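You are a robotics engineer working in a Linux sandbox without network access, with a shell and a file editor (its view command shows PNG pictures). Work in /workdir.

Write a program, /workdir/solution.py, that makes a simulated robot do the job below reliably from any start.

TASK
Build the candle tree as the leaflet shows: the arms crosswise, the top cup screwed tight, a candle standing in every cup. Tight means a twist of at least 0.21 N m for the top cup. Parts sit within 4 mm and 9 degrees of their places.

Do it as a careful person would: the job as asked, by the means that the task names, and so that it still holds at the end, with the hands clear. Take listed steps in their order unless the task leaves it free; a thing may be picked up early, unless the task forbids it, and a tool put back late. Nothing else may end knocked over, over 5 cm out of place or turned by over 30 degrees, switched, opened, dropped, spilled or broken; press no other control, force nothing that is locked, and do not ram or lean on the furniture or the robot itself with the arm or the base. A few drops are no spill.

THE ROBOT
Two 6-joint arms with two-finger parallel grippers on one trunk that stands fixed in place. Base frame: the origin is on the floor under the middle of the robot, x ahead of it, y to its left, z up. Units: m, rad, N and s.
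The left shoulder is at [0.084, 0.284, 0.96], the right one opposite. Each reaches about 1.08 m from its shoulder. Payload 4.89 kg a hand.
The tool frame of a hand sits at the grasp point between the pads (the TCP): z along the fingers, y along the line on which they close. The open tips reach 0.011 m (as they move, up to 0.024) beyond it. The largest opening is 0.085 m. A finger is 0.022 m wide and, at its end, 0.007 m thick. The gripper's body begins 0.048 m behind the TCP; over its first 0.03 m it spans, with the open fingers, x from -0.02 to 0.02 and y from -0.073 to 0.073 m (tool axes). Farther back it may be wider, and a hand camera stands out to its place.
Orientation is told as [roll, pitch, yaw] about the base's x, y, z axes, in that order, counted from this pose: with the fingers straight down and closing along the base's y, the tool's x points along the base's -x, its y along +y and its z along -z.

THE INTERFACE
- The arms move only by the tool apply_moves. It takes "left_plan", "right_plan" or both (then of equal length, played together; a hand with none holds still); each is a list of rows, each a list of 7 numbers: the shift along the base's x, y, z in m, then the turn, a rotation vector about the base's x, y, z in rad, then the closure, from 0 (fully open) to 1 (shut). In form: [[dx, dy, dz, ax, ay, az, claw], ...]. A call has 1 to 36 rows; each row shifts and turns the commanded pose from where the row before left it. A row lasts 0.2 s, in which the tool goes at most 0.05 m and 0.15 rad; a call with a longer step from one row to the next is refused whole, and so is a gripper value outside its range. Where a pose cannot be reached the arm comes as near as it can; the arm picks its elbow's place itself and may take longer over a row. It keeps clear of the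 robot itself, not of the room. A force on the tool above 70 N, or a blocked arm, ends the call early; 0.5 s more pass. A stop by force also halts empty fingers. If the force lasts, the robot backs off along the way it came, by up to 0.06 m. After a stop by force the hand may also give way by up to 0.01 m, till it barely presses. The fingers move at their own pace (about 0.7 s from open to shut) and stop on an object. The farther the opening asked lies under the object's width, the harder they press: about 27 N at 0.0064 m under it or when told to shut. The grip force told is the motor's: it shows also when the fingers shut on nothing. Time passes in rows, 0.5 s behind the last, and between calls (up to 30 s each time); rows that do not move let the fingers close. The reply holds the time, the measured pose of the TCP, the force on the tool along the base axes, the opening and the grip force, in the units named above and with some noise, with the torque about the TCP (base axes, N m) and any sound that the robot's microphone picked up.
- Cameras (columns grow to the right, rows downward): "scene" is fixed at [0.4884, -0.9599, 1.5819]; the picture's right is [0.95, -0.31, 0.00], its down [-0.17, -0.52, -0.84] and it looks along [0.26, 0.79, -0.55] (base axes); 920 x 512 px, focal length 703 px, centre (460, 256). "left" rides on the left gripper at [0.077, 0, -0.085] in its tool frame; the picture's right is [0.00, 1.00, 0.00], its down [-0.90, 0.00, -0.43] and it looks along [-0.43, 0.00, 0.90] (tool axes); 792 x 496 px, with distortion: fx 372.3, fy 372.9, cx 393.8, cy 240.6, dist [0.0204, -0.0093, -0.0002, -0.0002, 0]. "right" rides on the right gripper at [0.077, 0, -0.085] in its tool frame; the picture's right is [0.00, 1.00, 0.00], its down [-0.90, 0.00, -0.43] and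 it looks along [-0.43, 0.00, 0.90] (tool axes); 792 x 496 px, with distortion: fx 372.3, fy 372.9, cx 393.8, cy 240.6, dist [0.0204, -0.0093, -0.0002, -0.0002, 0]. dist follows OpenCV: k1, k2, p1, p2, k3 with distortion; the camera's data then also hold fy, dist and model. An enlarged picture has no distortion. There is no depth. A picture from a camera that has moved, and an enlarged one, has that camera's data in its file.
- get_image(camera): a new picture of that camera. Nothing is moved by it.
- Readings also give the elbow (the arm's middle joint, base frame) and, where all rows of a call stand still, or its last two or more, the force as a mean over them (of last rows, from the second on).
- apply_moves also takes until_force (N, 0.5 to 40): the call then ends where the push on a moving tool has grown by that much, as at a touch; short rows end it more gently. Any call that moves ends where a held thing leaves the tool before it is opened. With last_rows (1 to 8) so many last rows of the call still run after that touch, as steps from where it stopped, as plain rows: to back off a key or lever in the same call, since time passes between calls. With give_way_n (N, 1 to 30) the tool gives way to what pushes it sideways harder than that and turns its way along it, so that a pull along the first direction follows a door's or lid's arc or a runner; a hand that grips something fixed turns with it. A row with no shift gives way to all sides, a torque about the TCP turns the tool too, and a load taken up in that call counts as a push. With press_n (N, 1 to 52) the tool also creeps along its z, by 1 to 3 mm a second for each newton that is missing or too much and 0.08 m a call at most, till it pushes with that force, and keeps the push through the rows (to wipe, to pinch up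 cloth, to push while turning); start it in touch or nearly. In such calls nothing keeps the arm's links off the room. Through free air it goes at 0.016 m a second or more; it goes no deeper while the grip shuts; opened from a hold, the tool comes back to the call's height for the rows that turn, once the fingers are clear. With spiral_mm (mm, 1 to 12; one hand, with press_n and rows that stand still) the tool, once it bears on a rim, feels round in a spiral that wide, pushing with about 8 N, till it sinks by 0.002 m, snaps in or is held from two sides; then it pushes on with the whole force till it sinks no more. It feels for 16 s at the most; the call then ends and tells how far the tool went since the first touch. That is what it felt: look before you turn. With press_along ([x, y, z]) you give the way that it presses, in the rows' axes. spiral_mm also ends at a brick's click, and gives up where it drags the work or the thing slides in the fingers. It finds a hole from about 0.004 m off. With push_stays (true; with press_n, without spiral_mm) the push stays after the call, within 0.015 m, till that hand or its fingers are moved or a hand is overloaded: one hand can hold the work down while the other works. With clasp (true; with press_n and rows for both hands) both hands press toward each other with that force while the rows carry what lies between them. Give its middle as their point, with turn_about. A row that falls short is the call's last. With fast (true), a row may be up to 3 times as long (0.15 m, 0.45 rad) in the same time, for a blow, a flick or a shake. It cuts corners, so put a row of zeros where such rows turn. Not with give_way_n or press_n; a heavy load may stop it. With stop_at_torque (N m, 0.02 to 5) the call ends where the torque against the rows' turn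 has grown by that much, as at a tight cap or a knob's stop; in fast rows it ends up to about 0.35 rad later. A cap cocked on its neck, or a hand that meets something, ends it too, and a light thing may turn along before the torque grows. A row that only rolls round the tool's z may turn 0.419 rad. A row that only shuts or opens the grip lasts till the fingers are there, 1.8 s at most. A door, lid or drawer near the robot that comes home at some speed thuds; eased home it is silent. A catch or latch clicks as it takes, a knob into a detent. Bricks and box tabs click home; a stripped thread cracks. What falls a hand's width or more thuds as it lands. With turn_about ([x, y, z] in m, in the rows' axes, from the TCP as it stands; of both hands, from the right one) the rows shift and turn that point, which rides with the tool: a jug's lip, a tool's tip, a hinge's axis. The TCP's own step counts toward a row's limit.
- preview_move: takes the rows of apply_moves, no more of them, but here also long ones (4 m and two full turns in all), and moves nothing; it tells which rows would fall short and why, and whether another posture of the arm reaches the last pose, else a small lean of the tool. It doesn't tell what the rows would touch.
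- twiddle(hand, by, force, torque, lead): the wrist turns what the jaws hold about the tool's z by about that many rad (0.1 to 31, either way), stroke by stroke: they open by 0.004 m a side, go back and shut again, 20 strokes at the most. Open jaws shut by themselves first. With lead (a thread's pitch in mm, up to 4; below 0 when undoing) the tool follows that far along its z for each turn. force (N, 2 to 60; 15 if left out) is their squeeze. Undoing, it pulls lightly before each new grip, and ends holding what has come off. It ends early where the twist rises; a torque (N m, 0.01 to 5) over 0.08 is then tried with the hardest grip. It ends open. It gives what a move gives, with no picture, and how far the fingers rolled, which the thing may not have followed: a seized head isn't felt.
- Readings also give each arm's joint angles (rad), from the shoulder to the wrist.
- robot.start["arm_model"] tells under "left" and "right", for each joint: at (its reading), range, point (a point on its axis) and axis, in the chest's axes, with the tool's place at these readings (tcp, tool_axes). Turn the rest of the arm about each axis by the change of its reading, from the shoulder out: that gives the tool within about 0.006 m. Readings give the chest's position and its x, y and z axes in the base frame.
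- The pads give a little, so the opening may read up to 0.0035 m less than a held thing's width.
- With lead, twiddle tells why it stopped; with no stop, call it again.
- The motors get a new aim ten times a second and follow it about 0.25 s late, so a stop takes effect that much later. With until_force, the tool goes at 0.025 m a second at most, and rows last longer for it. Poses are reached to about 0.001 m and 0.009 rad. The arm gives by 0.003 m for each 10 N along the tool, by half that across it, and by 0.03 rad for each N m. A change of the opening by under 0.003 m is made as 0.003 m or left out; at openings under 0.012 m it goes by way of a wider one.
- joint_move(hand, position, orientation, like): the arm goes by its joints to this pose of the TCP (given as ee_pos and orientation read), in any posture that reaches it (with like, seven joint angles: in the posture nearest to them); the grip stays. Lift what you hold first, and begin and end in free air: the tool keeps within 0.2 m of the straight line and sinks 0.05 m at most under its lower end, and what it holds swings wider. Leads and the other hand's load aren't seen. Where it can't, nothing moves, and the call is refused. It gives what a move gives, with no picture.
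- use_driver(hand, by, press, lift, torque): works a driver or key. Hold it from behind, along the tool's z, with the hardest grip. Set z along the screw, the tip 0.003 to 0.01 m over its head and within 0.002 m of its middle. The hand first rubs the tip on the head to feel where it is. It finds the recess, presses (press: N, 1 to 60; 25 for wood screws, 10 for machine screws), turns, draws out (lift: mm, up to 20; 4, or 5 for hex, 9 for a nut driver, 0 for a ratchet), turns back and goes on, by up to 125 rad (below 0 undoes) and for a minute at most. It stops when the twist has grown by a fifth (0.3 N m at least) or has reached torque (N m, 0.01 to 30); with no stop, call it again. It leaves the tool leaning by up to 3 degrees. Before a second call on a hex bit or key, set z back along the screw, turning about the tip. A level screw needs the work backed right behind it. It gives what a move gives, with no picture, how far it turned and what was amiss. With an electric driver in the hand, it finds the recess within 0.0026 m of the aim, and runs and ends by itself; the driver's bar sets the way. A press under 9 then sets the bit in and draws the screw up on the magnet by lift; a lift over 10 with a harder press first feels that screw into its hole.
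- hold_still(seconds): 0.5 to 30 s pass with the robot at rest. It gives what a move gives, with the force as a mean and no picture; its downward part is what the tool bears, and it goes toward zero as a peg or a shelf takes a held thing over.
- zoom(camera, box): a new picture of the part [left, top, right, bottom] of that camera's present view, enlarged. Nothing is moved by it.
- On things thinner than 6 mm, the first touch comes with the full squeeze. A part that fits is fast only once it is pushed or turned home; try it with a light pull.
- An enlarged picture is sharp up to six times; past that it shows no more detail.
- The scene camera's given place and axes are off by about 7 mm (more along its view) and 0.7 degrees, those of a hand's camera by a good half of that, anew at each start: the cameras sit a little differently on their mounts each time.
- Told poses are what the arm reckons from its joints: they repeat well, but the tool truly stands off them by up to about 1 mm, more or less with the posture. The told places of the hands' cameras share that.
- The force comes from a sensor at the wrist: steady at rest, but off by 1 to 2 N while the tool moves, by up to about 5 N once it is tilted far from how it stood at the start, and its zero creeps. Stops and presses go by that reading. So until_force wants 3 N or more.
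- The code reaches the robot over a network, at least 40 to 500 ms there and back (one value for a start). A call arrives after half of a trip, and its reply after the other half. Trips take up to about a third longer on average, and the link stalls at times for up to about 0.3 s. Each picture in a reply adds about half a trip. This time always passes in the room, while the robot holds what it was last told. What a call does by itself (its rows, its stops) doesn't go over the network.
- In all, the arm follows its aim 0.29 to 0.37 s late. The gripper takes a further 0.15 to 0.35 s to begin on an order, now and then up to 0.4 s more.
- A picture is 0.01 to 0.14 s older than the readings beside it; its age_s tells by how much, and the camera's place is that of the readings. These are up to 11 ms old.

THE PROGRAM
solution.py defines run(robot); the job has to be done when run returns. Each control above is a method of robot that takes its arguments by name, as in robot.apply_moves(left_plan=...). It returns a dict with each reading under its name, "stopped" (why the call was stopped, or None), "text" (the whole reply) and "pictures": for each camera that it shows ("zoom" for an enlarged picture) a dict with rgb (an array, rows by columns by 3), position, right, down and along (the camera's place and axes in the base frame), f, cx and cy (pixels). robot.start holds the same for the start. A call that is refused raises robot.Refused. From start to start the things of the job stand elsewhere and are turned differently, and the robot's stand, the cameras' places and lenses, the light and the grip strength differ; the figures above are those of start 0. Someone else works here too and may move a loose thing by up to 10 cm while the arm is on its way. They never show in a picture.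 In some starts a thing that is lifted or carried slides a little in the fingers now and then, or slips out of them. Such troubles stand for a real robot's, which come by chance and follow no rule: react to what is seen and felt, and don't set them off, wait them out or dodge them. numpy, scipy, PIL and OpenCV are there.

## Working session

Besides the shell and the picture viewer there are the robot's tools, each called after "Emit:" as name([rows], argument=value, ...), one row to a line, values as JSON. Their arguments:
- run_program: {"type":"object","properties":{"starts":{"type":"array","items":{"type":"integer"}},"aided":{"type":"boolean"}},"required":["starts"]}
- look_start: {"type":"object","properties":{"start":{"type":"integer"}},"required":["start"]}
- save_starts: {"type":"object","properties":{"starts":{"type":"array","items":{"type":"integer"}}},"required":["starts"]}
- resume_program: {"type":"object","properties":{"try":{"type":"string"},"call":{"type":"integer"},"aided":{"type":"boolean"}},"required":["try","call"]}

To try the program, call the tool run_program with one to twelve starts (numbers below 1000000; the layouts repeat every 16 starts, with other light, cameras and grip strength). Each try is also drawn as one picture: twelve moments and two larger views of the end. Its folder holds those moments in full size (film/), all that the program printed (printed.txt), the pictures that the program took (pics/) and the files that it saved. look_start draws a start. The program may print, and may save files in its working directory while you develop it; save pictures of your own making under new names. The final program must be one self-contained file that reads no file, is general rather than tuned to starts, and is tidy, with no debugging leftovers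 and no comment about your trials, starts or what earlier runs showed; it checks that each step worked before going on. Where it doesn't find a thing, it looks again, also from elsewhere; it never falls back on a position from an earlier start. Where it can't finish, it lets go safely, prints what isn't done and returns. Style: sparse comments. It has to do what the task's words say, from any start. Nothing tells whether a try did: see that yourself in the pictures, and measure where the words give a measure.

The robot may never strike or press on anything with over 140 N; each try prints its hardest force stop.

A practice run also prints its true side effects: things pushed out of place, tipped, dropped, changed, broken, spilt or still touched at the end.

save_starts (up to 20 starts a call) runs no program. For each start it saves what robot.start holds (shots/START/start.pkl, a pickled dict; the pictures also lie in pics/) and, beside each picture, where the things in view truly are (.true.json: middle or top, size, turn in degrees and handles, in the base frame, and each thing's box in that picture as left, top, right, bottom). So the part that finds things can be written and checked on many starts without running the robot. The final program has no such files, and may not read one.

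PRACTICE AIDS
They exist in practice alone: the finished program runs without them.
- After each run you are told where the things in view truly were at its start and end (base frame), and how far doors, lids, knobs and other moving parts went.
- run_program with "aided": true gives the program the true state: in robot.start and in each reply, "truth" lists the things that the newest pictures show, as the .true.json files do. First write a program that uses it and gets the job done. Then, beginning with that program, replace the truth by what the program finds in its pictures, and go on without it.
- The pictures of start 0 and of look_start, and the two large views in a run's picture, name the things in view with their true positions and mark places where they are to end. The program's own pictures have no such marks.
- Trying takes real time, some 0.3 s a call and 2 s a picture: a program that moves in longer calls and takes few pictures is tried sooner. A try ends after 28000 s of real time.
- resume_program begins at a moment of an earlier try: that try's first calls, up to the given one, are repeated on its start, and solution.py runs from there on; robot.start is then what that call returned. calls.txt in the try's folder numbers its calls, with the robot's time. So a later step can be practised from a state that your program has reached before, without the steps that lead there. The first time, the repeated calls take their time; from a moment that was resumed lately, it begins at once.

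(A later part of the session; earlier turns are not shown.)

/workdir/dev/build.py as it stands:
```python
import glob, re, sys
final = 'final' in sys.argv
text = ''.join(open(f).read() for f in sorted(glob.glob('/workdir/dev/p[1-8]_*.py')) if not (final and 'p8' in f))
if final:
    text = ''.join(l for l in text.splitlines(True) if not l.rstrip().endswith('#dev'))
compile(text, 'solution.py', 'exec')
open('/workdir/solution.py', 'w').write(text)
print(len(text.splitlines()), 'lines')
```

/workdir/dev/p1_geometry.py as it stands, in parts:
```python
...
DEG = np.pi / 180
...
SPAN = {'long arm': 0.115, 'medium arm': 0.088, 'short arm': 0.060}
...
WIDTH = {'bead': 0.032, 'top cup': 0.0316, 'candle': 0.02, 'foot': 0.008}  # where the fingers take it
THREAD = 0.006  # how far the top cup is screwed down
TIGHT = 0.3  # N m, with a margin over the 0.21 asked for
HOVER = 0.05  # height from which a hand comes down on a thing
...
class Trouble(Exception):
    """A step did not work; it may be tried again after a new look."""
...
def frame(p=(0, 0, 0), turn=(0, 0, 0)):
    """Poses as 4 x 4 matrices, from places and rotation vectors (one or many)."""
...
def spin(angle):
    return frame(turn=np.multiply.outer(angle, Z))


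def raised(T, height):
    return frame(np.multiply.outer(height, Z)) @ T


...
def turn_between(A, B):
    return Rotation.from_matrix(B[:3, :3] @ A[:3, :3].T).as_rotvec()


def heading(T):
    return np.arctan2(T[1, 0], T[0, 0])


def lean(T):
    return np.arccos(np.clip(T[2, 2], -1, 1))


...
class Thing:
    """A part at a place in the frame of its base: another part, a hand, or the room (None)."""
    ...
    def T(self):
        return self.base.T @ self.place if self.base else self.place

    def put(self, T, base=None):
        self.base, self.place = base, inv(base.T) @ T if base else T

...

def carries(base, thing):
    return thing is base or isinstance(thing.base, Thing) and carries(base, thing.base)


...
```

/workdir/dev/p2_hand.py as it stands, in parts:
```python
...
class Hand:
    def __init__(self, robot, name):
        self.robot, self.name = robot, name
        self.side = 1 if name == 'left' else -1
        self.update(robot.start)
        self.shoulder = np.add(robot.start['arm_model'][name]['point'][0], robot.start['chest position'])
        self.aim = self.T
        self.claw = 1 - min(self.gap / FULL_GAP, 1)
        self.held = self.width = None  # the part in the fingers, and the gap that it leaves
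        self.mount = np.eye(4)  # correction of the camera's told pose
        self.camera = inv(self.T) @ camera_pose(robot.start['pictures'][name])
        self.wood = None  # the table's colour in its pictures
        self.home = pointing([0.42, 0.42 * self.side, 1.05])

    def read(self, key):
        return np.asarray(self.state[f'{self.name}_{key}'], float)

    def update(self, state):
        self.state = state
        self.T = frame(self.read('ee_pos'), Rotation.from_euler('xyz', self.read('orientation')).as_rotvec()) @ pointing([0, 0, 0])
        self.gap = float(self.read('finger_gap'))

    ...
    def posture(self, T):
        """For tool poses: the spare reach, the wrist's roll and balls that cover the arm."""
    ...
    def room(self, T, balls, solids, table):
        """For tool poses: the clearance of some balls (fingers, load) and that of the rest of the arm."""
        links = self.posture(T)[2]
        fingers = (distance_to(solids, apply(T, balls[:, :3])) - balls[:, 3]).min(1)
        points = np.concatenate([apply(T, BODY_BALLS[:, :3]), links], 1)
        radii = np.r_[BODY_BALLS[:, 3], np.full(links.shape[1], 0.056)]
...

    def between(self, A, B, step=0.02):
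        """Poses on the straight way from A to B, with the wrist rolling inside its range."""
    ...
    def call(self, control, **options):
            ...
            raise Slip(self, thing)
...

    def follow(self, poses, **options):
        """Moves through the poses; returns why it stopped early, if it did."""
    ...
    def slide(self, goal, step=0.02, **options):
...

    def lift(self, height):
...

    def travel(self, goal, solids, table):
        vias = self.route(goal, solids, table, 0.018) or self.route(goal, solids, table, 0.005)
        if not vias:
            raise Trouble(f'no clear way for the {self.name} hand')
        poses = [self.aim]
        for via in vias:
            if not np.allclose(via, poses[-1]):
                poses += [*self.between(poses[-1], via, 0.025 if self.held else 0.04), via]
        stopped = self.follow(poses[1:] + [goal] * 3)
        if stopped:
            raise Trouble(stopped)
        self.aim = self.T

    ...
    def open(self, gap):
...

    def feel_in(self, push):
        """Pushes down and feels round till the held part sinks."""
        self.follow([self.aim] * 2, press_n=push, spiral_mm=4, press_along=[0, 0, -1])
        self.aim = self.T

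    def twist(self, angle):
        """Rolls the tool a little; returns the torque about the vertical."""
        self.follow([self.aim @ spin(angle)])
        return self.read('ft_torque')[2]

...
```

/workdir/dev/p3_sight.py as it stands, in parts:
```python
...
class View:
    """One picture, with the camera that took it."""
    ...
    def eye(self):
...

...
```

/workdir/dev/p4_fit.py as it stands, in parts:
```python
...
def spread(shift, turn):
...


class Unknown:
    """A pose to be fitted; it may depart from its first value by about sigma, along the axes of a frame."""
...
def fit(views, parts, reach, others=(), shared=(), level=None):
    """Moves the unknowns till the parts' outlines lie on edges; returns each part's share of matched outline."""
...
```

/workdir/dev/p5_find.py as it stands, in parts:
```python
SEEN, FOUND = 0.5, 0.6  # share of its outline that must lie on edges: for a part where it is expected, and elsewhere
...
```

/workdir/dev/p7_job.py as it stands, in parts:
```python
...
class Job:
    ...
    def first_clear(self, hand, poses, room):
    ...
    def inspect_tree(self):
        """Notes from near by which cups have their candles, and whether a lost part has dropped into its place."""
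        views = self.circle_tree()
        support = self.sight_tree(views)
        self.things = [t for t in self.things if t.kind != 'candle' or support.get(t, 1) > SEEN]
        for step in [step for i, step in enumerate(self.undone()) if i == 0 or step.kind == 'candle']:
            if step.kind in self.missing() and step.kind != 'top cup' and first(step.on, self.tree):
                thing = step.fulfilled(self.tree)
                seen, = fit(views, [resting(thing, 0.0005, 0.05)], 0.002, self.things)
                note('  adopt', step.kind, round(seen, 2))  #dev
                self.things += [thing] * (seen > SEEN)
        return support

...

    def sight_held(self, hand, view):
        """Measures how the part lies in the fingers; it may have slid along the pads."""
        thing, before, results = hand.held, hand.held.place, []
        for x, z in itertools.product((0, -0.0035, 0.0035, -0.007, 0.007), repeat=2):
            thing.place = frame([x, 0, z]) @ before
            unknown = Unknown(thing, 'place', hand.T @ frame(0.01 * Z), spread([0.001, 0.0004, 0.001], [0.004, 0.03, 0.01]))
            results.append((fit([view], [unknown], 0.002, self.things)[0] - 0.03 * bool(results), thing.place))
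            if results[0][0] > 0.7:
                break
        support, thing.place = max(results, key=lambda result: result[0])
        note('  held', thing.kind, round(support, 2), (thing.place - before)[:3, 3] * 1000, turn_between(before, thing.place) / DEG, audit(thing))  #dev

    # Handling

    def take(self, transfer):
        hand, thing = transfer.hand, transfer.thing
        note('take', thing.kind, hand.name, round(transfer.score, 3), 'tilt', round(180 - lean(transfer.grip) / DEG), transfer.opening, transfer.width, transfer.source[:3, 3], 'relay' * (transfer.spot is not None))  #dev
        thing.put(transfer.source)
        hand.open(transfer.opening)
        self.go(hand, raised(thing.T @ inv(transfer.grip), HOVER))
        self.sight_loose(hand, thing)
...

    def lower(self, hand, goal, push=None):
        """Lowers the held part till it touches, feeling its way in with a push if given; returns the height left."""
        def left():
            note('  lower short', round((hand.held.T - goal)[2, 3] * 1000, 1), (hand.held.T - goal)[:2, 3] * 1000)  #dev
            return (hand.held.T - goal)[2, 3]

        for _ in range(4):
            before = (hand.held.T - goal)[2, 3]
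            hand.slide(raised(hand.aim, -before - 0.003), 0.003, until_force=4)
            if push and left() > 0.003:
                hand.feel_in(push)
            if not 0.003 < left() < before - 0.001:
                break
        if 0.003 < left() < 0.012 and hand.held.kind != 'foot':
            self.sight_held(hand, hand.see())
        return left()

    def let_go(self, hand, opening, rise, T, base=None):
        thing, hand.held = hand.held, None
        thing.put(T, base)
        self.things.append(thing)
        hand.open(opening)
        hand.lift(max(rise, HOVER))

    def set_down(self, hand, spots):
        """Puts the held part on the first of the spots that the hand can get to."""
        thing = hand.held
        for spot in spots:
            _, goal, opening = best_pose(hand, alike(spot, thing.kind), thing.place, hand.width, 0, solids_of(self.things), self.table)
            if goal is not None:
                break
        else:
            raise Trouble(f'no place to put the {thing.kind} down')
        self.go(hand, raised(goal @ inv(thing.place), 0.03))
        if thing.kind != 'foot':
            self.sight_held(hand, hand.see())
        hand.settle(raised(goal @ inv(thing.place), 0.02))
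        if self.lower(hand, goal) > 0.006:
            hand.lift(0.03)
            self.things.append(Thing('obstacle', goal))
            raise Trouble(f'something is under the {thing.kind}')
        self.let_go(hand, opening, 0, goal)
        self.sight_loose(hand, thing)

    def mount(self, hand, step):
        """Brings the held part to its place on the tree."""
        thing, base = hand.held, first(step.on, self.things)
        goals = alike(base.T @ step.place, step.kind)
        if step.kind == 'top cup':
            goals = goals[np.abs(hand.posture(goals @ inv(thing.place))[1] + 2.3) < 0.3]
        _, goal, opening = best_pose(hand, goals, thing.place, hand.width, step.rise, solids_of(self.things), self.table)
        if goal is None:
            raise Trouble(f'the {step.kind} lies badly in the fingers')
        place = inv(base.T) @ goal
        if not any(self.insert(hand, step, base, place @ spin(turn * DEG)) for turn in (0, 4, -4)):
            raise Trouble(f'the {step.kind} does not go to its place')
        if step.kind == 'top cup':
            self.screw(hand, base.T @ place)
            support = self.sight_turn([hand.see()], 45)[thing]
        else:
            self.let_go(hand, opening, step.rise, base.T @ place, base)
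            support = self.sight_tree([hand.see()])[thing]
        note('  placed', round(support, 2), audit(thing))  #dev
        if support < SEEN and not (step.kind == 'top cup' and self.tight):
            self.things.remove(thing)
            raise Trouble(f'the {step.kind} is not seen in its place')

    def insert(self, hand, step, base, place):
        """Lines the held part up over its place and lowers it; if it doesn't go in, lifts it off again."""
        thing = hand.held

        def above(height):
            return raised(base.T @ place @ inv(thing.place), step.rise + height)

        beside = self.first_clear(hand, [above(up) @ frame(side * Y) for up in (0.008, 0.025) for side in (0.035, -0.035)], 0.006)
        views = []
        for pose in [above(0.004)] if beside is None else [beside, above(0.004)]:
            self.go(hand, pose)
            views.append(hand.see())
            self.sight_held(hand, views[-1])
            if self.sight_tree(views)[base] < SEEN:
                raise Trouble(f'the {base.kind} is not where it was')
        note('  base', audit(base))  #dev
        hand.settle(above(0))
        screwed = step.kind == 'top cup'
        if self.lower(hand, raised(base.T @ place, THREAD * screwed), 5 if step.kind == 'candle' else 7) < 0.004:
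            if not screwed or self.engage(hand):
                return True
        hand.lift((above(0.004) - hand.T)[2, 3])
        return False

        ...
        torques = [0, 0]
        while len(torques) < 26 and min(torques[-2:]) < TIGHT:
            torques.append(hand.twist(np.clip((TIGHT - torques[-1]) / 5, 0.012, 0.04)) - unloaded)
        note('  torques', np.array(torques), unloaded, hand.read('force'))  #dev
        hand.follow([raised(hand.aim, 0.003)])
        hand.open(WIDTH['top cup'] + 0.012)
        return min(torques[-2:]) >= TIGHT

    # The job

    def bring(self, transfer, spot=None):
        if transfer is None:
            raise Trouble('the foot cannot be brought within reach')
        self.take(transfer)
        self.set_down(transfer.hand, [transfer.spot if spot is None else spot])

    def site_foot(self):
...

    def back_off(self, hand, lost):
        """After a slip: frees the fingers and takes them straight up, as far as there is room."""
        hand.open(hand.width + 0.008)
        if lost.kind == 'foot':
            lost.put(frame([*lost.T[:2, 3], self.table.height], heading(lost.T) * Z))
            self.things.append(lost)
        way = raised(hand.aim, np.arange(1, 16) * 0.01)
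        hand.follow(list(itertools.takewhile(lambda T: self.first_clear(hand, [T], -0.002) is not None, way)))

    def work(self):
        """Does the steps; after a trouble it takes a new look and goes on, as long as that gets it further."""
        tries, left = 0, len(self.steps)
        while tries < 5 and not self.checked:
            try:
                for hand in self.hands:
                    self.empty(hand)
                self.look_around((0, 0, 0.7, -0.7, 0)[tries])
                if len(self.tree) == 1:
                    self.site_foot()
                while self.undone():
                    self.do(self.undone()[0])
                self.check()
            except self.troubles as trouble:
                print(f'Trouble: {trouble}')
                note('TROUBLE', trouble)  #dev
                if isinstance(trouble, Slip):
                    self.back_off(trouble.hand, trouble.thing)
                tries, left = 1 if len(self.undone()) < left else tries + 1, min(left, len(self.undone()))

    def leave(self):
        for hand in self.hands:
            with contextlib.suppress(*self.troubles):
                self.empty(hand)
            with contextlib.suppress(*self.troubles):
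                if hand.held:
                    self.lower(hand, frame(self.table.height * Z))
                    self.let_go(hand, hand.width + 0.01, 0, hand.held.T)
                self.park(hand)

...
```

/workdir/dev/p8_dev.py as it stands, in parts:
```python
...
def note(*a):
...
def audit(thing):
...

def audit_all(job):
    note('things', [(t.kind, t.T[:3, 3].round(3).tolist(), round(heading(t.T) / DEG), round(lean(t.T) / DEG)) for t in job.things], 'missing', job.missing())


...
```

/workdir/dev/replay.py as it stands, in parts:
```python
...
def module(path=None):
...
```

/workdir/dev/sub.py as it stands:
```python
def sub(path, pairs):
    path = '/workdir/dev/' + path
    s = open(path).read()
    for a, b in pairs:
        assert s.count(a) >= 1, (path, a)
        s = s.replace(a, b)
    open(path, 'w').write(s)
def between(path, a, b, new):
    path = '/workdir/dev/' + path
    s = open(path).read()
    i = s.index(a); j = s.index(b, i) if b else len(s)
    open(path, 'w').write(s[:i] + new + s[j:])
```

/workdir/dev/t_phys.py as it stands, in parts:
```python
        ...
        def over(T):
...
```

```bash
cd /workdir && cat /tmp/bash_jobs.1000/bf18e2d0aae0/stdout; cat > /tmp/t7.py <<'E'
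import sys; sys.path.insert(0,'/workdir/dev')
from replay import *
G = module(); globals().update({k: v for k, v in G.items() if not k.startswith('__') and k != 'run'})
class H: pass
def carries_(kind=None):
    for f in sorted(glob.glob('/tmp/held_*.pkl')):
        for c in pickle.load(open(f, 'rb')):
            if c['views'] and (kind is None or c['kind'] == kind): yield c
def setup(c, v, place):
    h = H(); h.T, h.gap, h.mount = v['T'], v['gap'], v['mount']
    t = Thing(c['kind'], place); t.base = h; h.held = t
    view = View({**v['pic'], 'rgb': cv2.imread(v['pic']['path'])[..., ::-1].copy()}, h)
    return h, t, view, [Thing(k, T) for k, T in v['things']]
MID = {'bead': 0.014, 'candle': 0.042, 'top cup': 0.0175}
def error(t, h, v):
    c = (t.T @ np.r_[0, 0, MID.get(t.kind, 0.0135), 1])[:3]
    return (c - v['truth']['centre']) @ h.T[:3, :3] * 1000
E
cat > /tmp/t8.py <<'E'
exec(open('/tmp/t7.py').read())
for c in carries_():
    es = []
    for v in c['views']:
        if v['touched'] or not v['truth']: break
        h = H(); h.T = v['T']; t = Thing(c['kind'], c['grasp']); t.base = h
        es.append((v['n'], error(t, h, v).round(1), v['truth']['tilt']))
    if es and max(norm(e[1]) for e in es) > 2.6: print(c['run'][5:], c['kind'], round(180 - lean(c['grasp']) / DEG), *es)
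E
python /tmp/t8.py
```

```text
Trouble: the medium arm is not where it was
Trouble: the long arm is not where it was
done
Trouble: the short arm is not where it was
Trouble: the short arm slipped out of the left hand
Trouble: the long arm is not where it was
done
Trouble: the bead does not go to its place
Trouble: the long arm is not where it was
done
done
done
Trouble: the long arm does not go to its place
Trouble: the long arm is not where it was
done
Trouble: the foot has moved
Trouble: the medium arm slipped out of the left hand
done
Trouble: the bead slipped out of the left hand
Trouble: the candle is not seen in its place
end can't multiply sequence by non-int of type 'numpy.bool'
Trouble: the medium arm is not where it was
Trouble: the candle is not seen in its place
end can't multiply sequence by non-int of type 'numpy.bool'
Trouble: the bead is not where it was
The candle tree is built.
The candle tree is built.
Trouble: the long arm is not where it was
Trouble: the candle is not seen in its place
end can't multiply sequence by non-int of type 'numpy.bool'
Trouble: the bead is not where it was
Trouble: the foot is not where it was
Trouble: stopped in row 13 (right hand): the force on the tool passed its limit at 83 N (the readings are from after the stop); the commanded pose is now the measured one
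Trouble: stopped in row 7 (right hand): the force on the tool passed its limit at 90 N (the readings are from after the stop); the commanded pose is now the measured one
Trouble: stopped in row 4 (right hand): the force on the tool passed its limit at 103 N (the readings are from after the stop); the commanded pose is now the measured one
Trouble: stopped in row 5 (right hand): the force on the tool passed its limit at 101 N (the readings are from after the stop); the commanded pose is now the measured one
Not done: top cup on the foot
Not done: candle on the long arm
Not done: candle on the long arm
Not done: candle on the medium arm
Not done: candle on the medium arm
Not done: candle on the short arm
Not done: candle on the short arm
Not done: candle on the top cup
Not done: screwing the top cup tight
The candle tree is not finished.
The candle tree is built.
Trouble: the bead is not where it was
The candle tree is built.
Trouble: the medium arm is not where it was
The candle tree is built.
Trouble: the bead is not where it was
Trouble: the candle is not seen in its place
end can't multiply sequence by non-int of type 'numpy.bool'
Trouble: the foot has moved
Trouble: the long arm is not where it was
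Trouble: something is under the candle
Trouble: something is under the candle
Trouble: something is under the candle
Trouble: something is under the candle
Not done: candle on the long arm
Not done: candle on the medium arm
Not done: candle on the medium arm
Not done: candle on the short arm
Not done: candle on the short arm
Not done: candle on the top cup
The candle tree is not finished.
The candle tree is built.
19
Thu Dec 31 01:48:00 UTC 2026
014_start17 candle 24 (362, array([-1.4, -0.1,  2. ]), 1) (364, array([-1.5,  0.3,  2.6]), 0)
014_start17 candle 30 (410, array([-2.1, -0.3,  3.3]), 0) (412, array([-1.9, -0.5,  2.4]), 0)
014_start18 candle 24 (373, array([-2.8, -0.7, -1.7]), 1) (375, array([-3.1, -0.3, -2.2]), 1)
014_start18 candle 24 (416, array([-2.3,  0.6,  1.8]), 0) (418, array([-1.9,  0.3,  1.7]), 0)
014_start18 candle 24 (462, array([-1.6,  0.1,  1.7]), 1) (464, array([-2. ,  0.6,  2.4]), 1)
014_start18 candle 30 (485, array([-1. , -0.2,  1.6]), 1) (487, array([-1.6, -0.8,  2.5]), 0)
014_start18 candle 30 (550, array([-1.3,  0.7,  2.4]), 0) (552, array([-1.5,  1. ,  2.7]), 0)
014_start19 candle 0 (465, array([-1.7, -0.1, -1. ]), 0) (467, array([-2.4, -0.8, -1.1]), 1)
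014_start20 long arm 30 (84, array([-2. ,  0.2,  1.9]), 0) (86, array([-1.9, -0.5,  1.6]), 0)
014_start20 candle 12 (293, array([-2.7,  0.1,  0.1]), 1) (295, array([-2.6, -0.4, -0.3]), 1)
014_start28 candle 30 (441, array([-2.2, -0.7,  1.4]), 1) (443, array([-2. , -0.3,  1.2]), 1)
019_start38 candle 36 (262, array([-1.7,  0.8,  2.8]), 0) (264, array([-1.8,  0.6,  2.9]), 0)
019_start38 candle 30 (323, array([-1.8, -0.4,  3.1]), 0) (325, array([-1.7,  0.5,  2.6]), 0)
019_start41 candle 0 (217, array([-1.7, -0.9, -0.1]), 0) (219, array([-3. , -0.4,  0.1]), 1)
019_start41 candle 12 (252, array([-2.8, -1.2,  0.4]), 1) (254, array([-2.3, -0.7,  1.1]), 1)
019_start41 candle 12 (310, array([-2.6, -0.7,  1.1]), 1) (312, array([-2.2, -0.7,  0.4]), 1)
019_start42 bead 30 (120, array([-0.1,  0.1, -2.6]), 0) (122, array([ 0.6,  0.1, -2.6]), 0)
019_start42 bead 12 (183, array([ 0.7,  0. , -2.6]), 0) (185, array([ 0.7,  0.7, -2. ]), 0)
019_start45 top cup 0 (189, array([-0.1,  3.4,  0.2]), 0) (191, array([-0.2,  2.6, -0.6]), 0)
019_start46 long arm 30 (99, array([-3.1,  0.3, -2.6]), 0) (101, array([-2.9,  0.1, -2.7]), 0)
019_start46 bead 36 (120, array([ 1.2, -0.2, -2.5]), 0) (122, array([ 1.1, -0.5, -2.1]), 0)
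019_start46 medium arm 12 (137, array([-0.3,  0.1, -2.4]), 1) (139, array([-0. , -0.1, -2.7]), 0)
019_start46 top cup 36 (194, array([-3.5, -0.7,  0.9]), 0)
019_start47 bead 37 (87, array([ 1.4,  0.2, -2.4]), 0) (89, array([ 1.4, -0.3, -2.1]), 0)
019_start47 candle 12 (258, array([-2. , -1.2, -1.2]), 1) (260, array([-2.1, -1. , -1.2]), 0)
019_start47 candle 30 (280, array([-1.8, -1. , -2.4]), 1) (282, array([-2.1, -0.9, -1.8]), 0)
```

```bash
cd /workdir && cat > /tmp/t9.py <<'E'
exec(open('/tmp/t7.py').read())
import collections
def single(sig, pitch, reach):
    def f(h, t, view, others):
        return fit([view], [Unknown(t, 'place', h.T @ frame(0.01 * Z), spread([sig, 0.0004, sig], [0.004, pitch, 0.01]))], reach, others)[0]
    return f
def multi(sig, pitch, offs, gain):
    def f(h, t, view, others):
        before, res = t.place, []
        for x, z in itertools.product(offs, repeat=2):
            t.place = frame([x, 0, z]) @ before
            res.append((single(sig, pitch, 0.002)(h, t, view, others) - gain * bool(res), t.place))
            if res[0][0] > 0.7: break
        s, t.place = max(res, key=lambda r: r[0]); return s
    return f
V = {'none': lambda *a: 0, 'old': single(0.001, 0.04, 0.002), 'p.01': single(0.001, 0.01, 0.002), 'p.005': single(0.001, 0.005, 0.002), 'p.005 r3 s2': single(0.002, 0.005, 0.003),
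     'p.01 r4 s2': single(0.002, 0.01, 0.004), 'multi p.008': multi(0.001, 0.008, (0, -0.003, 0.003), 0.03)}
out = collections.defaultdict(list)
part = int(sys.argv[1])
for i, c in enumerate(carries_()):
    if i % 2 != part: continue
    vs = [v for v in c['views'] if not v['touched'] and v['truth']]
    if not vs: continue
    S = [setup(c, v, c['grasp']) for v in vs]
    for name, f in V.items():
        place = c['grasp']
        for h, t, view, others in S:
            t.place = place; s = f(h, t, view, others); place = t.place
        v = vs[-1]
        e = (t.T[:3, 3] - (np.array(v['truth']['centre']) - MID.get(t.kind, 0.0135) * Z)) * 1000
        out['arm' if t.kind in SPAN and t.kind != 'long arm' else t.kind, name].append((*e, s, lean(t.T) / DEG, c['run'], v['n']))
pickle.dump(out, open(f'/tmp/o{part}.pkl', 'wb'))
E
cat > /tmp/t10.py <<'E'
import pickle, numpy as np
np.set_printoptions(precision=1, suppress=True, linewidth=200)
a, b = (pickle.load(open(f'/tmp/o{i}.pkl', 'rb')) for i in (0, 1))
for k in sorted(set(a) | set(b), key=lambda k: (k[0], list(a).index(k))):
    r = a.get(k, []) + b.get(k, []); e = np.array([x[:5] for x in r]); l = np.hypot(e[:, 0], e[:, 1])
    print(f'{k[0]:9}{k[1]:14}', len(r), 'lat', np.percentile(l, [50, 90, 100]), 'z', np.percentile(e[:, 2], [0, 10, 50, 90, 100]), 'lean', np.percentile(e[:, 4], [50, 90, 100]), 'mean', e[:, :3].mean(0), 'sup %.3f' % e[:, 3].mean(), r[l.argmax()][5:])
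E
(OMP_NUM_THREADS=1 python /tmp/t9.py 0 & OMP_NUM_THREADS=1 python /tmp/t9.py 1; wait); python /tmp/t10.py
```

```text
arm      none           39 lat [0.6 1.2 2.2] z [-1.4 -1.1  0.3  1.4  2.6] lean [0.2 0.4 0.6] mean [0.1 0.1 0.3] sup 0.000 ('runs/019_start42', 162)
arm      old            39 lat [0.6 1.2 1.6] z [-1.5 -1.4  0.   0.9  1.5] lean [0.3 0.5 0.6] mean [ 0.2  0.  -0.1] sup 0.771 ('runs/019_start45', 171)
arm      p.01           39 lat [0.6 1.2 1.6] z [-1.4 -1.3  0.   0.9  1.6] lean [0.3 0.5 0.6] mean [ 0.2  0.  -0.1] sup 0.772 ('runs/019_start45', 171)
arm      p.005          39 lat [0.6 1.2 1.6] z [-1.4 -1.3  0.   0.9  1.6] lean [0.3 0.5 0.5] mean [ 0.2  0.  -0.1] sup 0.772 ('runs/019_start45', 171)
arm      p.005 r3 s2    39 lat [0.6 1.2 1.6] z [-1.4 -1.3  0.1  0.9  1.6] lean [0.3 0.5 0.5] mean [ 0.2  0.  -0.1] sup 0.771 ('runs/019_start45', 171)
arm      p.01 r4 s2     39 lat [0.7 1.2 1.7] z [-2.1 -1.4  0.   0.9  1.5] lean [0.3 0.5 0.8] mean [ 0.1  0.  -0.1] sup 0.766 ('runs/019_start45', 171)
arm      multi p.008    39 lat [0.6 1.2 1.6] z [-1.4 -1.3  0.   0.9  1.5] lean [0.3 0.5 0.6] mean [ 0.2  0.  -0.1] sup 0.772 ('runs/019_start45', 171)
bead     none           58 lat [1.  1.9 2.5] z [-1.1 -0.7  0.2  1.6  1.9] lean [0.2 0.4 0.5] mean [-0.3  0.2  0.4] sup 0.000 ('runs/019_start47', 89)
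bead     old            58 lat [0.8 1.5 1.8] z [-0.9 -0.5  0.5  1.8  2.2] lean [0.5 1.2 5.7] mean [-0.4  0.3  0.6] sup 0.681 ('runs/019_start37', 44)
bead     p.01           58 lat [0.8 1.4 1.8] z [-0.9 -0.5  0.6  1.8  2.2] lean [0.3 0.5 0.8] mean [-0.5  0.3  0.6] sup 0.681 ('runs/019_start46', 122)
bead     p.005          58 lat [0.8 1.4 1.8] z [-0.9 -0.5  0.6  1.8  2.2] lean [0.3 0.4 0.5] mean [-0.5  0.3  0.6] sup 0.681 ('runs/019_start46', 122)
bead     p.005 r3 s2    58 lat [0.8 1.4 1.7] z [-0.9 -0.5  0.6  1.8  2.3] lean [0.3 0.4 0.5] mean [-0.5  0.3  0.6] sup 0.681 ('runs/019_start46', 122)
bead     p.01 r4 s2     58 lat [0.8 1.5 1.7] z [-0.9 -0.5  0.6  1.8  2.4] lean [0.3 0.5 0.8] mean [-0.5  0.3  0.6] sup 0.682 ('runs/019_start46', 122)
bead     multi p.008    58 lat [0.8 1.4 1.8] z [-0.9 -0.5  0.6  1.8  2.2] lean [0.3 0.4 0.7] mean [-0.5  0.3  0.6] sup 0.681 ('runs/019_start46', 122)
candle   none           116 lat [1.2 2.5 3.3] z [-2.2 -1.3  0.1  1.5  3.3] lean [0.2 0.4 0.6] mean [0.8 0.1 0.1] sup 0.000 ('runs/019_start38', 264)
candle   old            116 lat [1.3 2.4 3. ] z [-2.2 -0.9  0.4  1.6  2.4] lean [0.6 1.1 2. ] mean [1.  0.2 0.3] sup 0.723 ('runs/019_start41', 219)
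candle   p.01           116 lat [1.3 2.5 3.1] z [-2.1 -0.9  0.2  1.3  2.2] lean [0.4 0.7 1.3] mean [1.1 0.2 0.2] sup 0.722 ('runs/019_start41', 219)
candle   p.005          116 lat [1.4 2.5 3.1] z [-2.1 -0.9  0.1  1.2  2.2] lean [0.3 0.6 0.8] mean [1.1 0.2 0.1] sup 0.720 ('runs/019_start41', 219)
candle   p.005 r3 s2    116 lat [1.3 2.5 3.1] z [-2.1 -1.   0.1  1.3  3. ] lean [0.4 0.6 0.8] mean [1.1 0.2 0.1] sup 0.721 ('runs/019_start41', 219)
candle   p.01 r4 s2     116 lat [1.3 2.5 3.1] z [-2.  -1.   0.2  1.4  3.2] lean [0.4 0.8 1.5] mean [1.  0.2 0.2] sup 0.723 ('runs/019_start41', 219)
candle   multi p.008    116 lat [1.4 2.5 3.1] z [-2.1 -0.9  0.1  1.3  6.1] lean [0.4 0.7 1.1] mean [1.1 0.2 0.2] sup 0.722 ('runs/019_start41', 219)
long arm none           20 lat [1.2 2.2 2.6] z [-2.1 -0.9 -0.4  1.3  3.8] lean [0.2 0.4 0.5] mean [ 0.3 -0.  -0.1] sup 0.000 ('runs/014_start20', 86)
long arm old            20 lat [1.1 2.5 2.8] z [-2.3 -1.5 -0.9  0.1  1.1] lean [0.4 0.6 0.8] mean [ 0.8  0.3 -0.7] sup 0.763 ('runs/014_start19', 74)
long arm p.01           20 lat [1.1 2.5 2.9] z [-2.3 -1.5 -0.9  0.1  1.1] lean [0.4 0.6 0.8] mean [ 0.7  0.3 -0.7] sup 0.763 ('runs/014_start19', 74)
long arm p.005          20 lat [1.1 2.5 2.8] z [-2.3 -1.4 -0.9  0.1  1.1] lean [0.4 0.6 0.8] mean [ 0.7  0.3 -0.7] sup 0.763 ('runs/014_start19', 74)
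long arm p.005 r3 s2    20 lat [1.1 2.4 3.5] z [-2.3 -1.5 -0.9  0.1  1.1] lean [0.4 0.6 0.8] mean [ 0.7  0.4 -0.7] sup 0.764 ('runs/014_start19', 74)
long arm p.01 r4 s2     20 lat [1.2 2.5 3.7] z [-2.3 -1.6 -0.9  0.   1.1] lean [0.4 0.6 0.8] mean [ 0.8  0.5 -0.7] sup 0.766 ('runs/014_start19', 74)
long arm multi p.008    20 lat [1.1 2.5 2.8] z [-2.2 -1.5 -0.9  0.1  1.1] lean [0.4 0.6 0.8] mean [ 0.8  0.4 -0.7] sup 0.766 ('runs/014_start19', 74)
top cup  none           26 lat [1.  1.5 3.5] z [-1.5 -1.4 -0.1  1.3  1.9] lean [0.2 0.4 0.5] mean [-0.  -0.3 -0.1] sup 0.000 ('runs/019_start46', 194)
top cup  old            26 lat [1.  1.9 2.1] z [-1.7 -0.9 -0.1  1.2  1.7] lean [0.7 1.  1.1] mean [-0.1 -0.5 -0. ] sup 0.758 ('runs/014_start24', 370)
top cup  p.01           26 lat [1.  1.8 2.1] z [-1.7 -0.9 -0.2  1.1  1.7] lean [0.6 0.9 1. ] mean [-0.1 -0.5 -0. ] sup 0.758 ('runs/019_start45', 191)
top cup  p.005          26 lat [1.  1.7 2. ] z [-1.7 -0.9 -0.2  1.1  1.7] lean [0.3 0.6 0.7] mean [-0.1 -0.4 -0.1] sup 0.755 ('runs/019_start45', 191)
top cup  p.005 r3 s2    26 lat [1.  1.7 2. ] z [-1.8 -0.9 -0.2  1.1  1.7] lean [0.3 0.6 0.7] mean [-0.1 -0.4 -0.1] sup 0.756 ('runs/019_start45', 191)
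top cup  p.01 r4 s2     26 lat [1.  1.8 2.1] z [-1.8 -0.9 -0.2  1.1  1.7] lean [0.6 0.9 1. ] mean [-0.1 -0.5 -0. ] sup 0.758 ('runs/019_start45', 191)
top cup  multi p.008    26 lat [1.  1.8 2.1] z [-1.7 -0.9 -0.2  1.1  1.7] lean [0.6 0.9 0.9] mean [-0.1 -0.5 -0. ] sup 0.757 ('runs/019_start45', 191)
```

```bash
cd /workdir && sed -e "s/place = c\['grasp'\]$/place = frame([0.004 * np.cos(i * 2.4), 0, 0.004 * np.sin(i * 2.4)]) @ c['grasp']/" -e "s/^out = coll/V = {'p.006 r3 s1.5': single(0.0015, 0.006, 0.003), 'p.006 r4 s2': single(0.002, 0.006, 0.004), 'p.006 r5 s3': single(0.003, 0.006, 0.005), 'multi': multi(0.001, 0.006, (0, -0.003, 0.003), 0.02)}\nout = coll/" /tmp/t9.py > /tmp/t9b.py; (OMP_NUM_THREADS=1 python /tmp/t9b.py 0 & OMP_NUM_THREADS=1 python /tmp/t9b.py 1; wait); python /tmp/t10.py; grep -A12 "^take bead" runs/019_start32/log.txt | grep -B8 -A1 slipped | cut -c1-250; grep -h torques runs/019*/log.txt | cut -c1-200
```

```text
arm      p.006 r3 s1.5  39 lat [0.7 1.5 2.2] z [-1.5 -1.3  0.   0.9  1.6] lean [0.3 0.5 0.6] mean [ 0.1  0.  -0.1] sup 0.766 ('runs/019_start35', 118)
arm      p.006 r4 s2    39 lat [0.7 1.5 2. ] z [-1.4 -1.3  0.   0.9  1.6] lean [0.3 0.5 0.6] mean [ 0.1  0.  -0.1] sup 0.769 ('runs/019_start35', 118)
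arm      p.006 r5 s3    39 lat [0.7 1.3 2.3] z [-2.2 -1.4  0.   1.   1.6] lean [0.3 0.5 0.7] mean [ 0.   0.1 -0. ] sup 0.756 ('runs/019_start35', 118)
arm      multi          39 lat [0.6 1.2 1.7] z [-1.4 -1.3 -0.   1.   1.6] lean [0.3 0.5 0.6] mean [ 0.2  0.  -0.1] sup 0.771 ('runs/014_start19', 266)
bead     p.006 r3 s1.5  58 lat [0.8 1.4 1.8] z [-0.9 -0.5  0.6  1.7  2.5] lean [0.3 0.4 0.5] mean [-0.5  0.3  0.6] sup 0.681 ('runs/014_start19', 50)
bead     p.006 r4 s2    58 lat [0.8 1.4 1.7] z [-0.9 -0.5  0.7  1.8  2.4] lean [0.3 0.4 0.5] mean [-0.5  0.3  0.6] sup 0.682 ('runs/014_start19', 50)
bead     p.006 r5 s3    58 lat [0.8 1.5 1.8] z [-0.9 -0.5  0.7  1.8  2.4] lean [0.3 0.4 0.5] mean [-0.5  0.3  0.6] sup 0.681 ('runs/019_start46', 122)
bead     multi          58 lat [0.8 1.4 2. ] z [-0.9 -0.6  0.5  1.7  2.7] lean [0.3 0.4 0.6] mean [-0.5  0.3  0.6] sup 0.680 ('runs/014_start19', 50)
candle   p.006 r3 s1.5  116 lat [1.4 2.5 3.2] z [-2.5 -1.   0.1  1.4  6.7] lean [0.4 0.7 0.9] mean [1.1 0.2 0.2] sup 0.720 ('runs/019_start41', 219)
candle   p.006 r4 s2    116 lat [1.4 2.5 3.2] z [-2.4 -1.   0.1  1.3  6.5] lean [0.4 0.7 0.9] mean [1.1 0.2 0.2] sup 0.721 ('runs/019_start41', 219)
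candle   p.006 r5 s3    116 lat [1.3 2.5 5.8] z [-2.2 -1.   0.   1.3  4.1] lean [0.4 0.7 0.8] mean [1.  0.2 0.1] sup 0.719 ('runs/019_start46', 285)
candle   multi          116 lat [1.4 2.6 3.3] z [-2.8 -1.2  0.   1.6  6.1] lean [0.4 0.7 0.9] mean [1.1 0.2 0.2] sup 0.719 ('runs/019_start41', 219)
long arm p.006 r3 s1.5  20 lat [1.6 3.1 3.9] z [-2.2 -1.6 -0.8  0.5  6.5] lean [0.4 0.6 1.7] mean [ 0.7  0.2 -0.4] sup 0.750 ('runs/019_start34', 83)
long arm p.006 r4 s2    20 lat [1.3 3.  3.8] z [-2.3 -1.6 -0.9  0.5  5.4] lean [0.4 0.6 1.6] mean [ 0.7  0.2 -0.5] sup 0.749 ('runs/014_start19', 74)
long arm p.006 r5 s3    20 lat [1.2 3.2 3.9] z [-2.2 -1.6 -0.9  0.5  3.2] lean [0.5 0.6 2.2] mean [ 0.9  0.3 -0.6] sup 0.750 ('runs/019_start46', 101)
long arm multi          20 lat [1.4 3.1 4.6] z [-2.1 -1.6 -0.7  0.   1.2] lean [0.4 0.6 0.8] mean [ 0.8  0.4 -0.8] sup 0.760 ('runs/019_start34', 83)
top cup  p.006 r3 s1.5  26 lat [1.  1.9 3.7] z [-3.2 -1.3 -0.2  1.1  1.7] lean [0.4 0.7 0.8] mean [-0.3 -0.5 -0.2] sup 0.736 ('runs/014_start28', 255)
top cup  p.006 r4 s2    26 lat [0.9 1.7 4.2] z [-5.8 -1.3 -0.2  1.1  1.6] lean [0.4 0.7 0.8] mean [-0.1 -0.6 -0.3] sup 0.751 ('runs/014_start24', 370)
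top cup  p.006 r5 s3    26 lat [0.9 1.9 4.2] z [-5.8 -1.8 -0.3  1.   1.2] lean [0.5 0.8 1.3] mean [-0.2 -0.6 -0.4] sup 0.744 ('runs/014_start24', 370)
top cup  multi          26 lat [1.  1.7 2. ] z [-1.7 -1.  -0.3  1.1  1.7] lean [0.4 0.7 0.8] mean [-0.1 -0.5 -0.1] sup 0.753 ('runs/014_start24', 370)
  torques [0.    0.    0.155 0.165 0.185 0.215 0.145 0.225 0.235 0.155 0.325 0.365] 0.015 [ 1.4 -2.   3.5]
  torques [0.    0.    0.245 0.215 0.255 0.305 0.275 0.235 0.225 0.245 0.255 0.215 0.205 0.255 0.235 0.215 0.285 0.295 0.285 0.295 0.225 0.315 0.315] 0.015 [ 0.1 -0.2  3.4]
  torques [0.   0.   0.31 0.34] -0.01 [-1.6  0.8  6.4]
  torques [0.    0.    0.325 0.325] -0.015 [-1.8  0.9  6.5]
  torques [0.   0.   0.24 0.25 0.2  0.2  0.2  0.2  0.16 0.13 0.12 0.15 0.2  0.19 0.17 0.23 0.22 0.27 0.28 0.29 0.26 0.21 0.3  0.3 ] 0.01 [ 0.1 -0.4  4.6]
  torques [0.    0.    0.438 0.438] -0.0075 [-0.7 -1.1  5.6]
  torques [0.   0.   0.39 0.35] 0.01 [0.3 0.4 5. ]
  torques [0.    0.    0.305 0.275 0.295 0.315 0.345] 0.005 [-1.  -0.7  6.5]
  torques [0.    0.    0.258 0.217 0.258 0.237 0.268 0.217 0.328 0.307] 0.0025 [ 1.5 -2.1  6.2]
  torques [0.    0.    0.145 0.115 0.155 0.205 0.215 0.205 0.205 0.245 0.215 0.305 0.255 0.295 0.365 0.385] 0.005 [-2.1  1.3  4.3]
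  torques [0.    0.    0.247 0.268 0.318 0.347] 0.0025 [-0.6  0.1  5.7]
```

```bash
cd /workdir && cat > /tmp/e4.py <<'E'
exec(open('dev/sub.py').read())
sub('p1_geometry.py', [("THREAD = 0.006  # how far the top cup is screwed down", "THREAD, PITCH = 0.0065, 0.001  # how far the top cup is screwed down, in all and by one turn")])
sub('p2_hand.py', [('''        stopped = self.follow(poses[1:] + [goal] * 3)
        if stopped:
            raise Trouble(stopped)
''', '''        stopped = self.follow(poses[1:] + [goal] * 3, **self.guard)
        if stopped:
            self.guard = {'until_force': 12}
            raise Trouble(stopped)
'''), ('''        self.mount = np.eye(4)  #''', '''        self.guard = {}  # once it has bumped into something, it feels its way
        self.mount = np.eye(4)  #''')])
between('p2_hand.py', "    def feel_in(self", "    def twist(self", '''    def press(self, push, rows, **options):
        self.follow([self.aim] * rows, press_n=push, press_along=[0, 0, -1], **options)
        self.aim = self.T

    def sticks(self, height):
        """Draws the held part up with a light pull; tells whether it stays put instead."""
        stopped = self.slide(raised(self.aim, height), 0.002, until_force=5)
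        if stopped:
            self.follow([raised(self.aim, -0.001)])
        return bool(stopped)

''')
between('p7_job.py', "    def sight_held(self", "    # Handling", '''    def sight_held(self, hand, view, knocked=False):
        """Measures how the part lies in the fingers: it may have slid along the pads, and tilted if it was knocked."""
        thing, before, results = hand.held, hand.held.place, []
        sigma = spread([0.001, 0.0004, 0.001], [0.004, 0.03 if knocked else 0.006, 0.01])
        for x, z in itertools.product((0, -0.003, 0.003), repeat=2):
            thing.place = frame([x, 0, z]) @ before
            support, = fit([view], [Unknown(thing, 'place', hand.T @ frame(0.01 * Z), sigma)], 0.002, self.things)
            results.append((support - 0.03 * bool(results), thing.place))
            if results[0][0] > 0.7:
                break
        support, thing.place = max(results, key=lambda result: result[0])
        note('  held', thing.kind, round(support, 2), (thing.place - before)[:3, 3] * 1000, turn_between(before, thing.place) / DEG, audit(thing))  #dev

''')
between('p7_job.py', "    def lower(self", "    def let_go(self", '''    def lower(self, hand, goal):
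        """Lowers the held part till it touches; returns how far it is then above the goal."""
        hand.slide(raised(hand.aim, -over(hand.held, goal) - 0.003), 0.003, until_force=4)
        note('  lower', round(over(hand.held, goal) * 1000, 1), (hand.held.T - goal)[:2, 3] * 1000)  #dev
        return over(hand.held, goal)

    def seat(self, hand, goal):
        """Lowers the held part over the rod or into a cup, easing it in where it catches; tells whether it got there."""
        push, entered = (5, 0.0125) if hand.held.kind == 'candle' else (7, 0.005)
        for _ in range(4):
            before = over(hand.held, goal)
            if self.lower(hand, goal) > 0.003:
                hand.press(push, 8, give_way_n=1)
                note('  pressed', round(over(hand.held, goal) * 1000, 1), (hand.held.T - goal)[:2, 3] * 1000)  #dev
            if over(hand.held, goal) > entered:
                hand.press(push, 2, spiral_mm=4)
                note('  spiral', round(over(hand.held, goal) * 1000, 1), (hand.held.T - goal)[:2, 3] * 1000)  #dev
            if not 0.003 < over(hand.held, goal) < before - 0.001:
                break
        return over(hand.held, goal) < (0.004 if hand.held.kind == 'top cup' else 0.007)

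''')
sub('p7_job.py', [("self.things += [thing] * (seen > SEEN)", "self.things += [thing] if seen > SEEN else []"),
("        if self.lower(hand, goal) > 0.006:", "        if self.lower(hand, goal) > 0.009:"),
("self.insert(hand, step, base, place @ spin(turn * DEG)) for turn in (0, 4, -4))", "self.insert(hand, step, base, place @ spin(turn * DEG), turn != 0) for turn in (0, 4, -4))"),
("def insert(self, hand, step, base, place):", "def insert(self, hand, step, base, place, again):"),
("self.sight_held(hand, views[-1])", "self.sight_held(hand, views[-1], again)"),
('''                if isinstance(trouble, Slip):
                    self.back_off(trouble.hand, trouble.thing)
''', '''                with contextlib.suppress(*self.troubles):
                    self.back_off(trouble)
''')])
between('p7_job.py', "        screwed = step.kind == 'top cup'", "    # The job", '''        if step.kind == 'top cup':
            if self.seat(hand, raised(base.T @ place, THREAD)):
                return self.engage(hand)
        elif self.seat(hand, base.T @ place):
            return True
        return hand.sticks(max((above(0.004) - hand.T)[2, 3], 0.012))

    def engage(self, hand):
        """Turns the top cup onto its thread under a light push; tells whether it then withstands a light pull."""
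        hand.follow(hand.aim @ spin(np.linspace(0.1, FIRST_TURN, 36)), press_n=6)
        hand.aim = hand.T
        holds = hand.sticks(0.018)
        note('  engage', holds, hand.read('force'))  #dev
        if not holds:
            hand.follow(hand.aim @ spin(np.linspace(-0.1, -FIRST_TURN, 36)))
        return holds

    def screw(self, hand, T):
        """Runs the top cup down to just short of its seat and tightens it."""
        cup, hand.held = hand.held, None
        cup.put(T, self.foot)
        self.things.append(cup)
        turn = 2 * np.pi * THREAD / PITCH - FIRST_TURN
        for _ in range(8):
            stopped = hand.call('twiddle', hand=hand.name, by=min(turn, 31) if turn > 0.3 else 12, force=15, lead=1000 * PITCH)
            hand.aim, turn = hand.T, turn - hand.state['fingers rolled']
            if (stopped or turn <= 0.3) and self.tighten(hand):
                self.tight = True
                break
        hand.lift(HOVER)

    def tighten(self, hand):
        """Turns the top cup till the wrist feels enough twist, pushing down so that the foot doesn't turn along."""
        hand.open(WIDTH['top cup'] + 0.012)
        start = hand.aim @ spin(-1 - hand.posture(hand.aim[None])[1][0])
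        hand.slide(raised(start, 0.004))
        unloaded = np.mean([hand.twist(0) for _ in range(4)])
        hand.open(0)
        hand.follow([raised(start, -0.003)] * 3)
        torques = [0, 0]
        if hand.follow(hand.aim @ spin(np.arange(1, 37) * 0.06), stop_at_torque=0.12):
            hand.follow([raised(hand.aim, (start - hand.aim)[2, 3] + 0.002)] * 0)
            while len(torques) < 26 and min(torques[-2:]) < TIGHT:
                torques.append(hand.twist(np.clip((TIGHT - torques[-1]) / 5, 0.012, 0.04)) - unloaded)
                note('    ', torques[-1], hand.read('force'), heading(hand.T) / DEG, twisted(hand))  #dev
        note('  torques', np.array(torques), unloaded, hand.read('force'))  #dev
        hand.follow([raised(hand.aim, 0.006)])
        hand.open(WIDTH['top cup'] + 0.012)
        hand.aim = hand.T
        hand.follow([raised(hand.aim, (start - hand.aim)[2, 3])])
        return min(torques[-2:]) >= TIGHT

''')
between('p7_job.py', "    def back_off(self", "    def work(self", '''    def back_off(self, trouble):
        """Frees the fingers after a slip, and takes the hands straight up as far as there is room."""
        if isinstance(trouble, Slip):
            trouble.hand.open(trouble.hand.width + 0.008)
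            if trouble.thing.kind == 'foot':
                T = trouble.thing.T
                trouble.thing.put(frame([*T[:2, 3], self.table.height], heading(T) * Z))
                self.things.append(trouble.thing)
        for hand in self.hands:
            way = raised(hand.aim, np.arange(0.01, self.table.height + 0.22 - hand.aim[2, 3], 0.01))
            hand.follow(list(itertools.takewhile(lambda T: self.first_clear(hand, [T], -0.002) is not None, way)))

''')
sub('p1_geometry.py', [("TIGHT = 0.3", "FIRST_TURN = 4.8  # rad, in one grip, to start it on its thread\nTIGHT = 0.3"),
('''def carries(base''', '''def over(thing, T):
    return (thing.T - T)[2, 3]


def carries(base''')])
sub('p8_dev.py', [("def audit_all(job):", '''def twisted(hand):
    tr = hand.robot.get_image(camera=hand.name).get('truth') or []
    return [(t['name'][-4:], t['yaw'], t['centre'][2]) for t in tr if t['name'] in ('top cup', 'candle tree foot')]


def audit_all(job):''')])
E
python /tmp/e4.py; python dev/build.py; grep -n -B12 -A4 "engage" runs/019_start34/log.txt | cut -c1-150
```

```text
1605 lines
364-  held top cup 0.78 [ 0.064 -0.003 -0.062] [0.016 0.008 0.001] [err [-0.6 -1.2 -0.3] lean 0.7 true 0]
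365-  tree [('foot', 0.77, [-0.0, 0.1, 0.0], -0.0), ('bead', 0.41, [0.2, 0.1, -0.0], -0.0), ('long arm', 0.77, [-0.0, 0.0, -0.0], 0.0), ('bead', 0.59,
366-  base [err [ 0.6 -1.4  0.3] yaw -1.0 lean 0.1 true 0]
367-      #194 t=482.6 l apply n=4  p=[0.871 0.112 0.94 ] F=[-0.2 -0.2 -0.6] M=[ 0.03 -0.02  0.  ] gap=0.0316 
368-      #195 t=484.9 l apply n=8 {'until_force': 4} p=[0.871 0.112 0.925] F=[ 0.  -0.7  0.7] M=[ 0.1  -0.01  0.03] gap=0.0316 ["stopped in row 8 (le
369-  lower short -0.2 [-0.315  0.425]
370-  lower short -0.2 [-0.315  0.425]
371-  lower short -0.2 [-0.315  0.425]
372-  lower short -0.2 [-0.315  0.425]
373-      #196 t=487.1 l apply n=36 {'press_n': 6} p=[0.871 0.112 0.925] F=[-3.2  2.7  4.4] M=[-0.11  0.03  0.05] gap=0.0316 
374-      #197 t=488.4 l apply n=2  p=[0.871 0.112 0.925] F=[-2.8  2.7  4. ] M=[-0.12  0.05  0.04] gap=0.0316 
375-      #198 t=491.0 l apply n=10 {'until_force': 9} p=[0.871 0.112 0.925] F=[-1.4  1.2 -4.7] M=[0.03 0.04 0.03] gap=0.0316 ["stopped in row 10 (lef
376:  engage True [-1.4  1.2 -4.7]
377-      #199 t=492.2 l apply n=2  p=[0.871 0.112 0.925] F=[-0.4  0.   2. ] M=[0.07 0.03 0.04] gap=0.0316 
378-      #200 t=557.5 l twidd n=0 {'by': 31, 'force': 15, 'lead': 1.0} p=[0.872 0.112 0.923] F=[-0.1 -0.6 -0.2] M=[0.07 0.   0.02] gap=0.0476 ['finge
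379-      #201 t=623.8 l twidd n=0 {'by': 31, 'force': 15, 'lead': 1.0} p=[0.872 0.112 0.922] F=[-0.6  0.6  0.6] M=[-0.08 -0.08  0.  ] gap=0.0476 ['fi
380-      #202 t=681.2 l twidd n=0 {'by': 31, 'force': 15, 'lead': 1.0} p=[0.871 0.113 0.922] F=[-0.5  0.   0.6] M=[ 0.02 -0.09  0.01] gap=0.0476 ['fi
```

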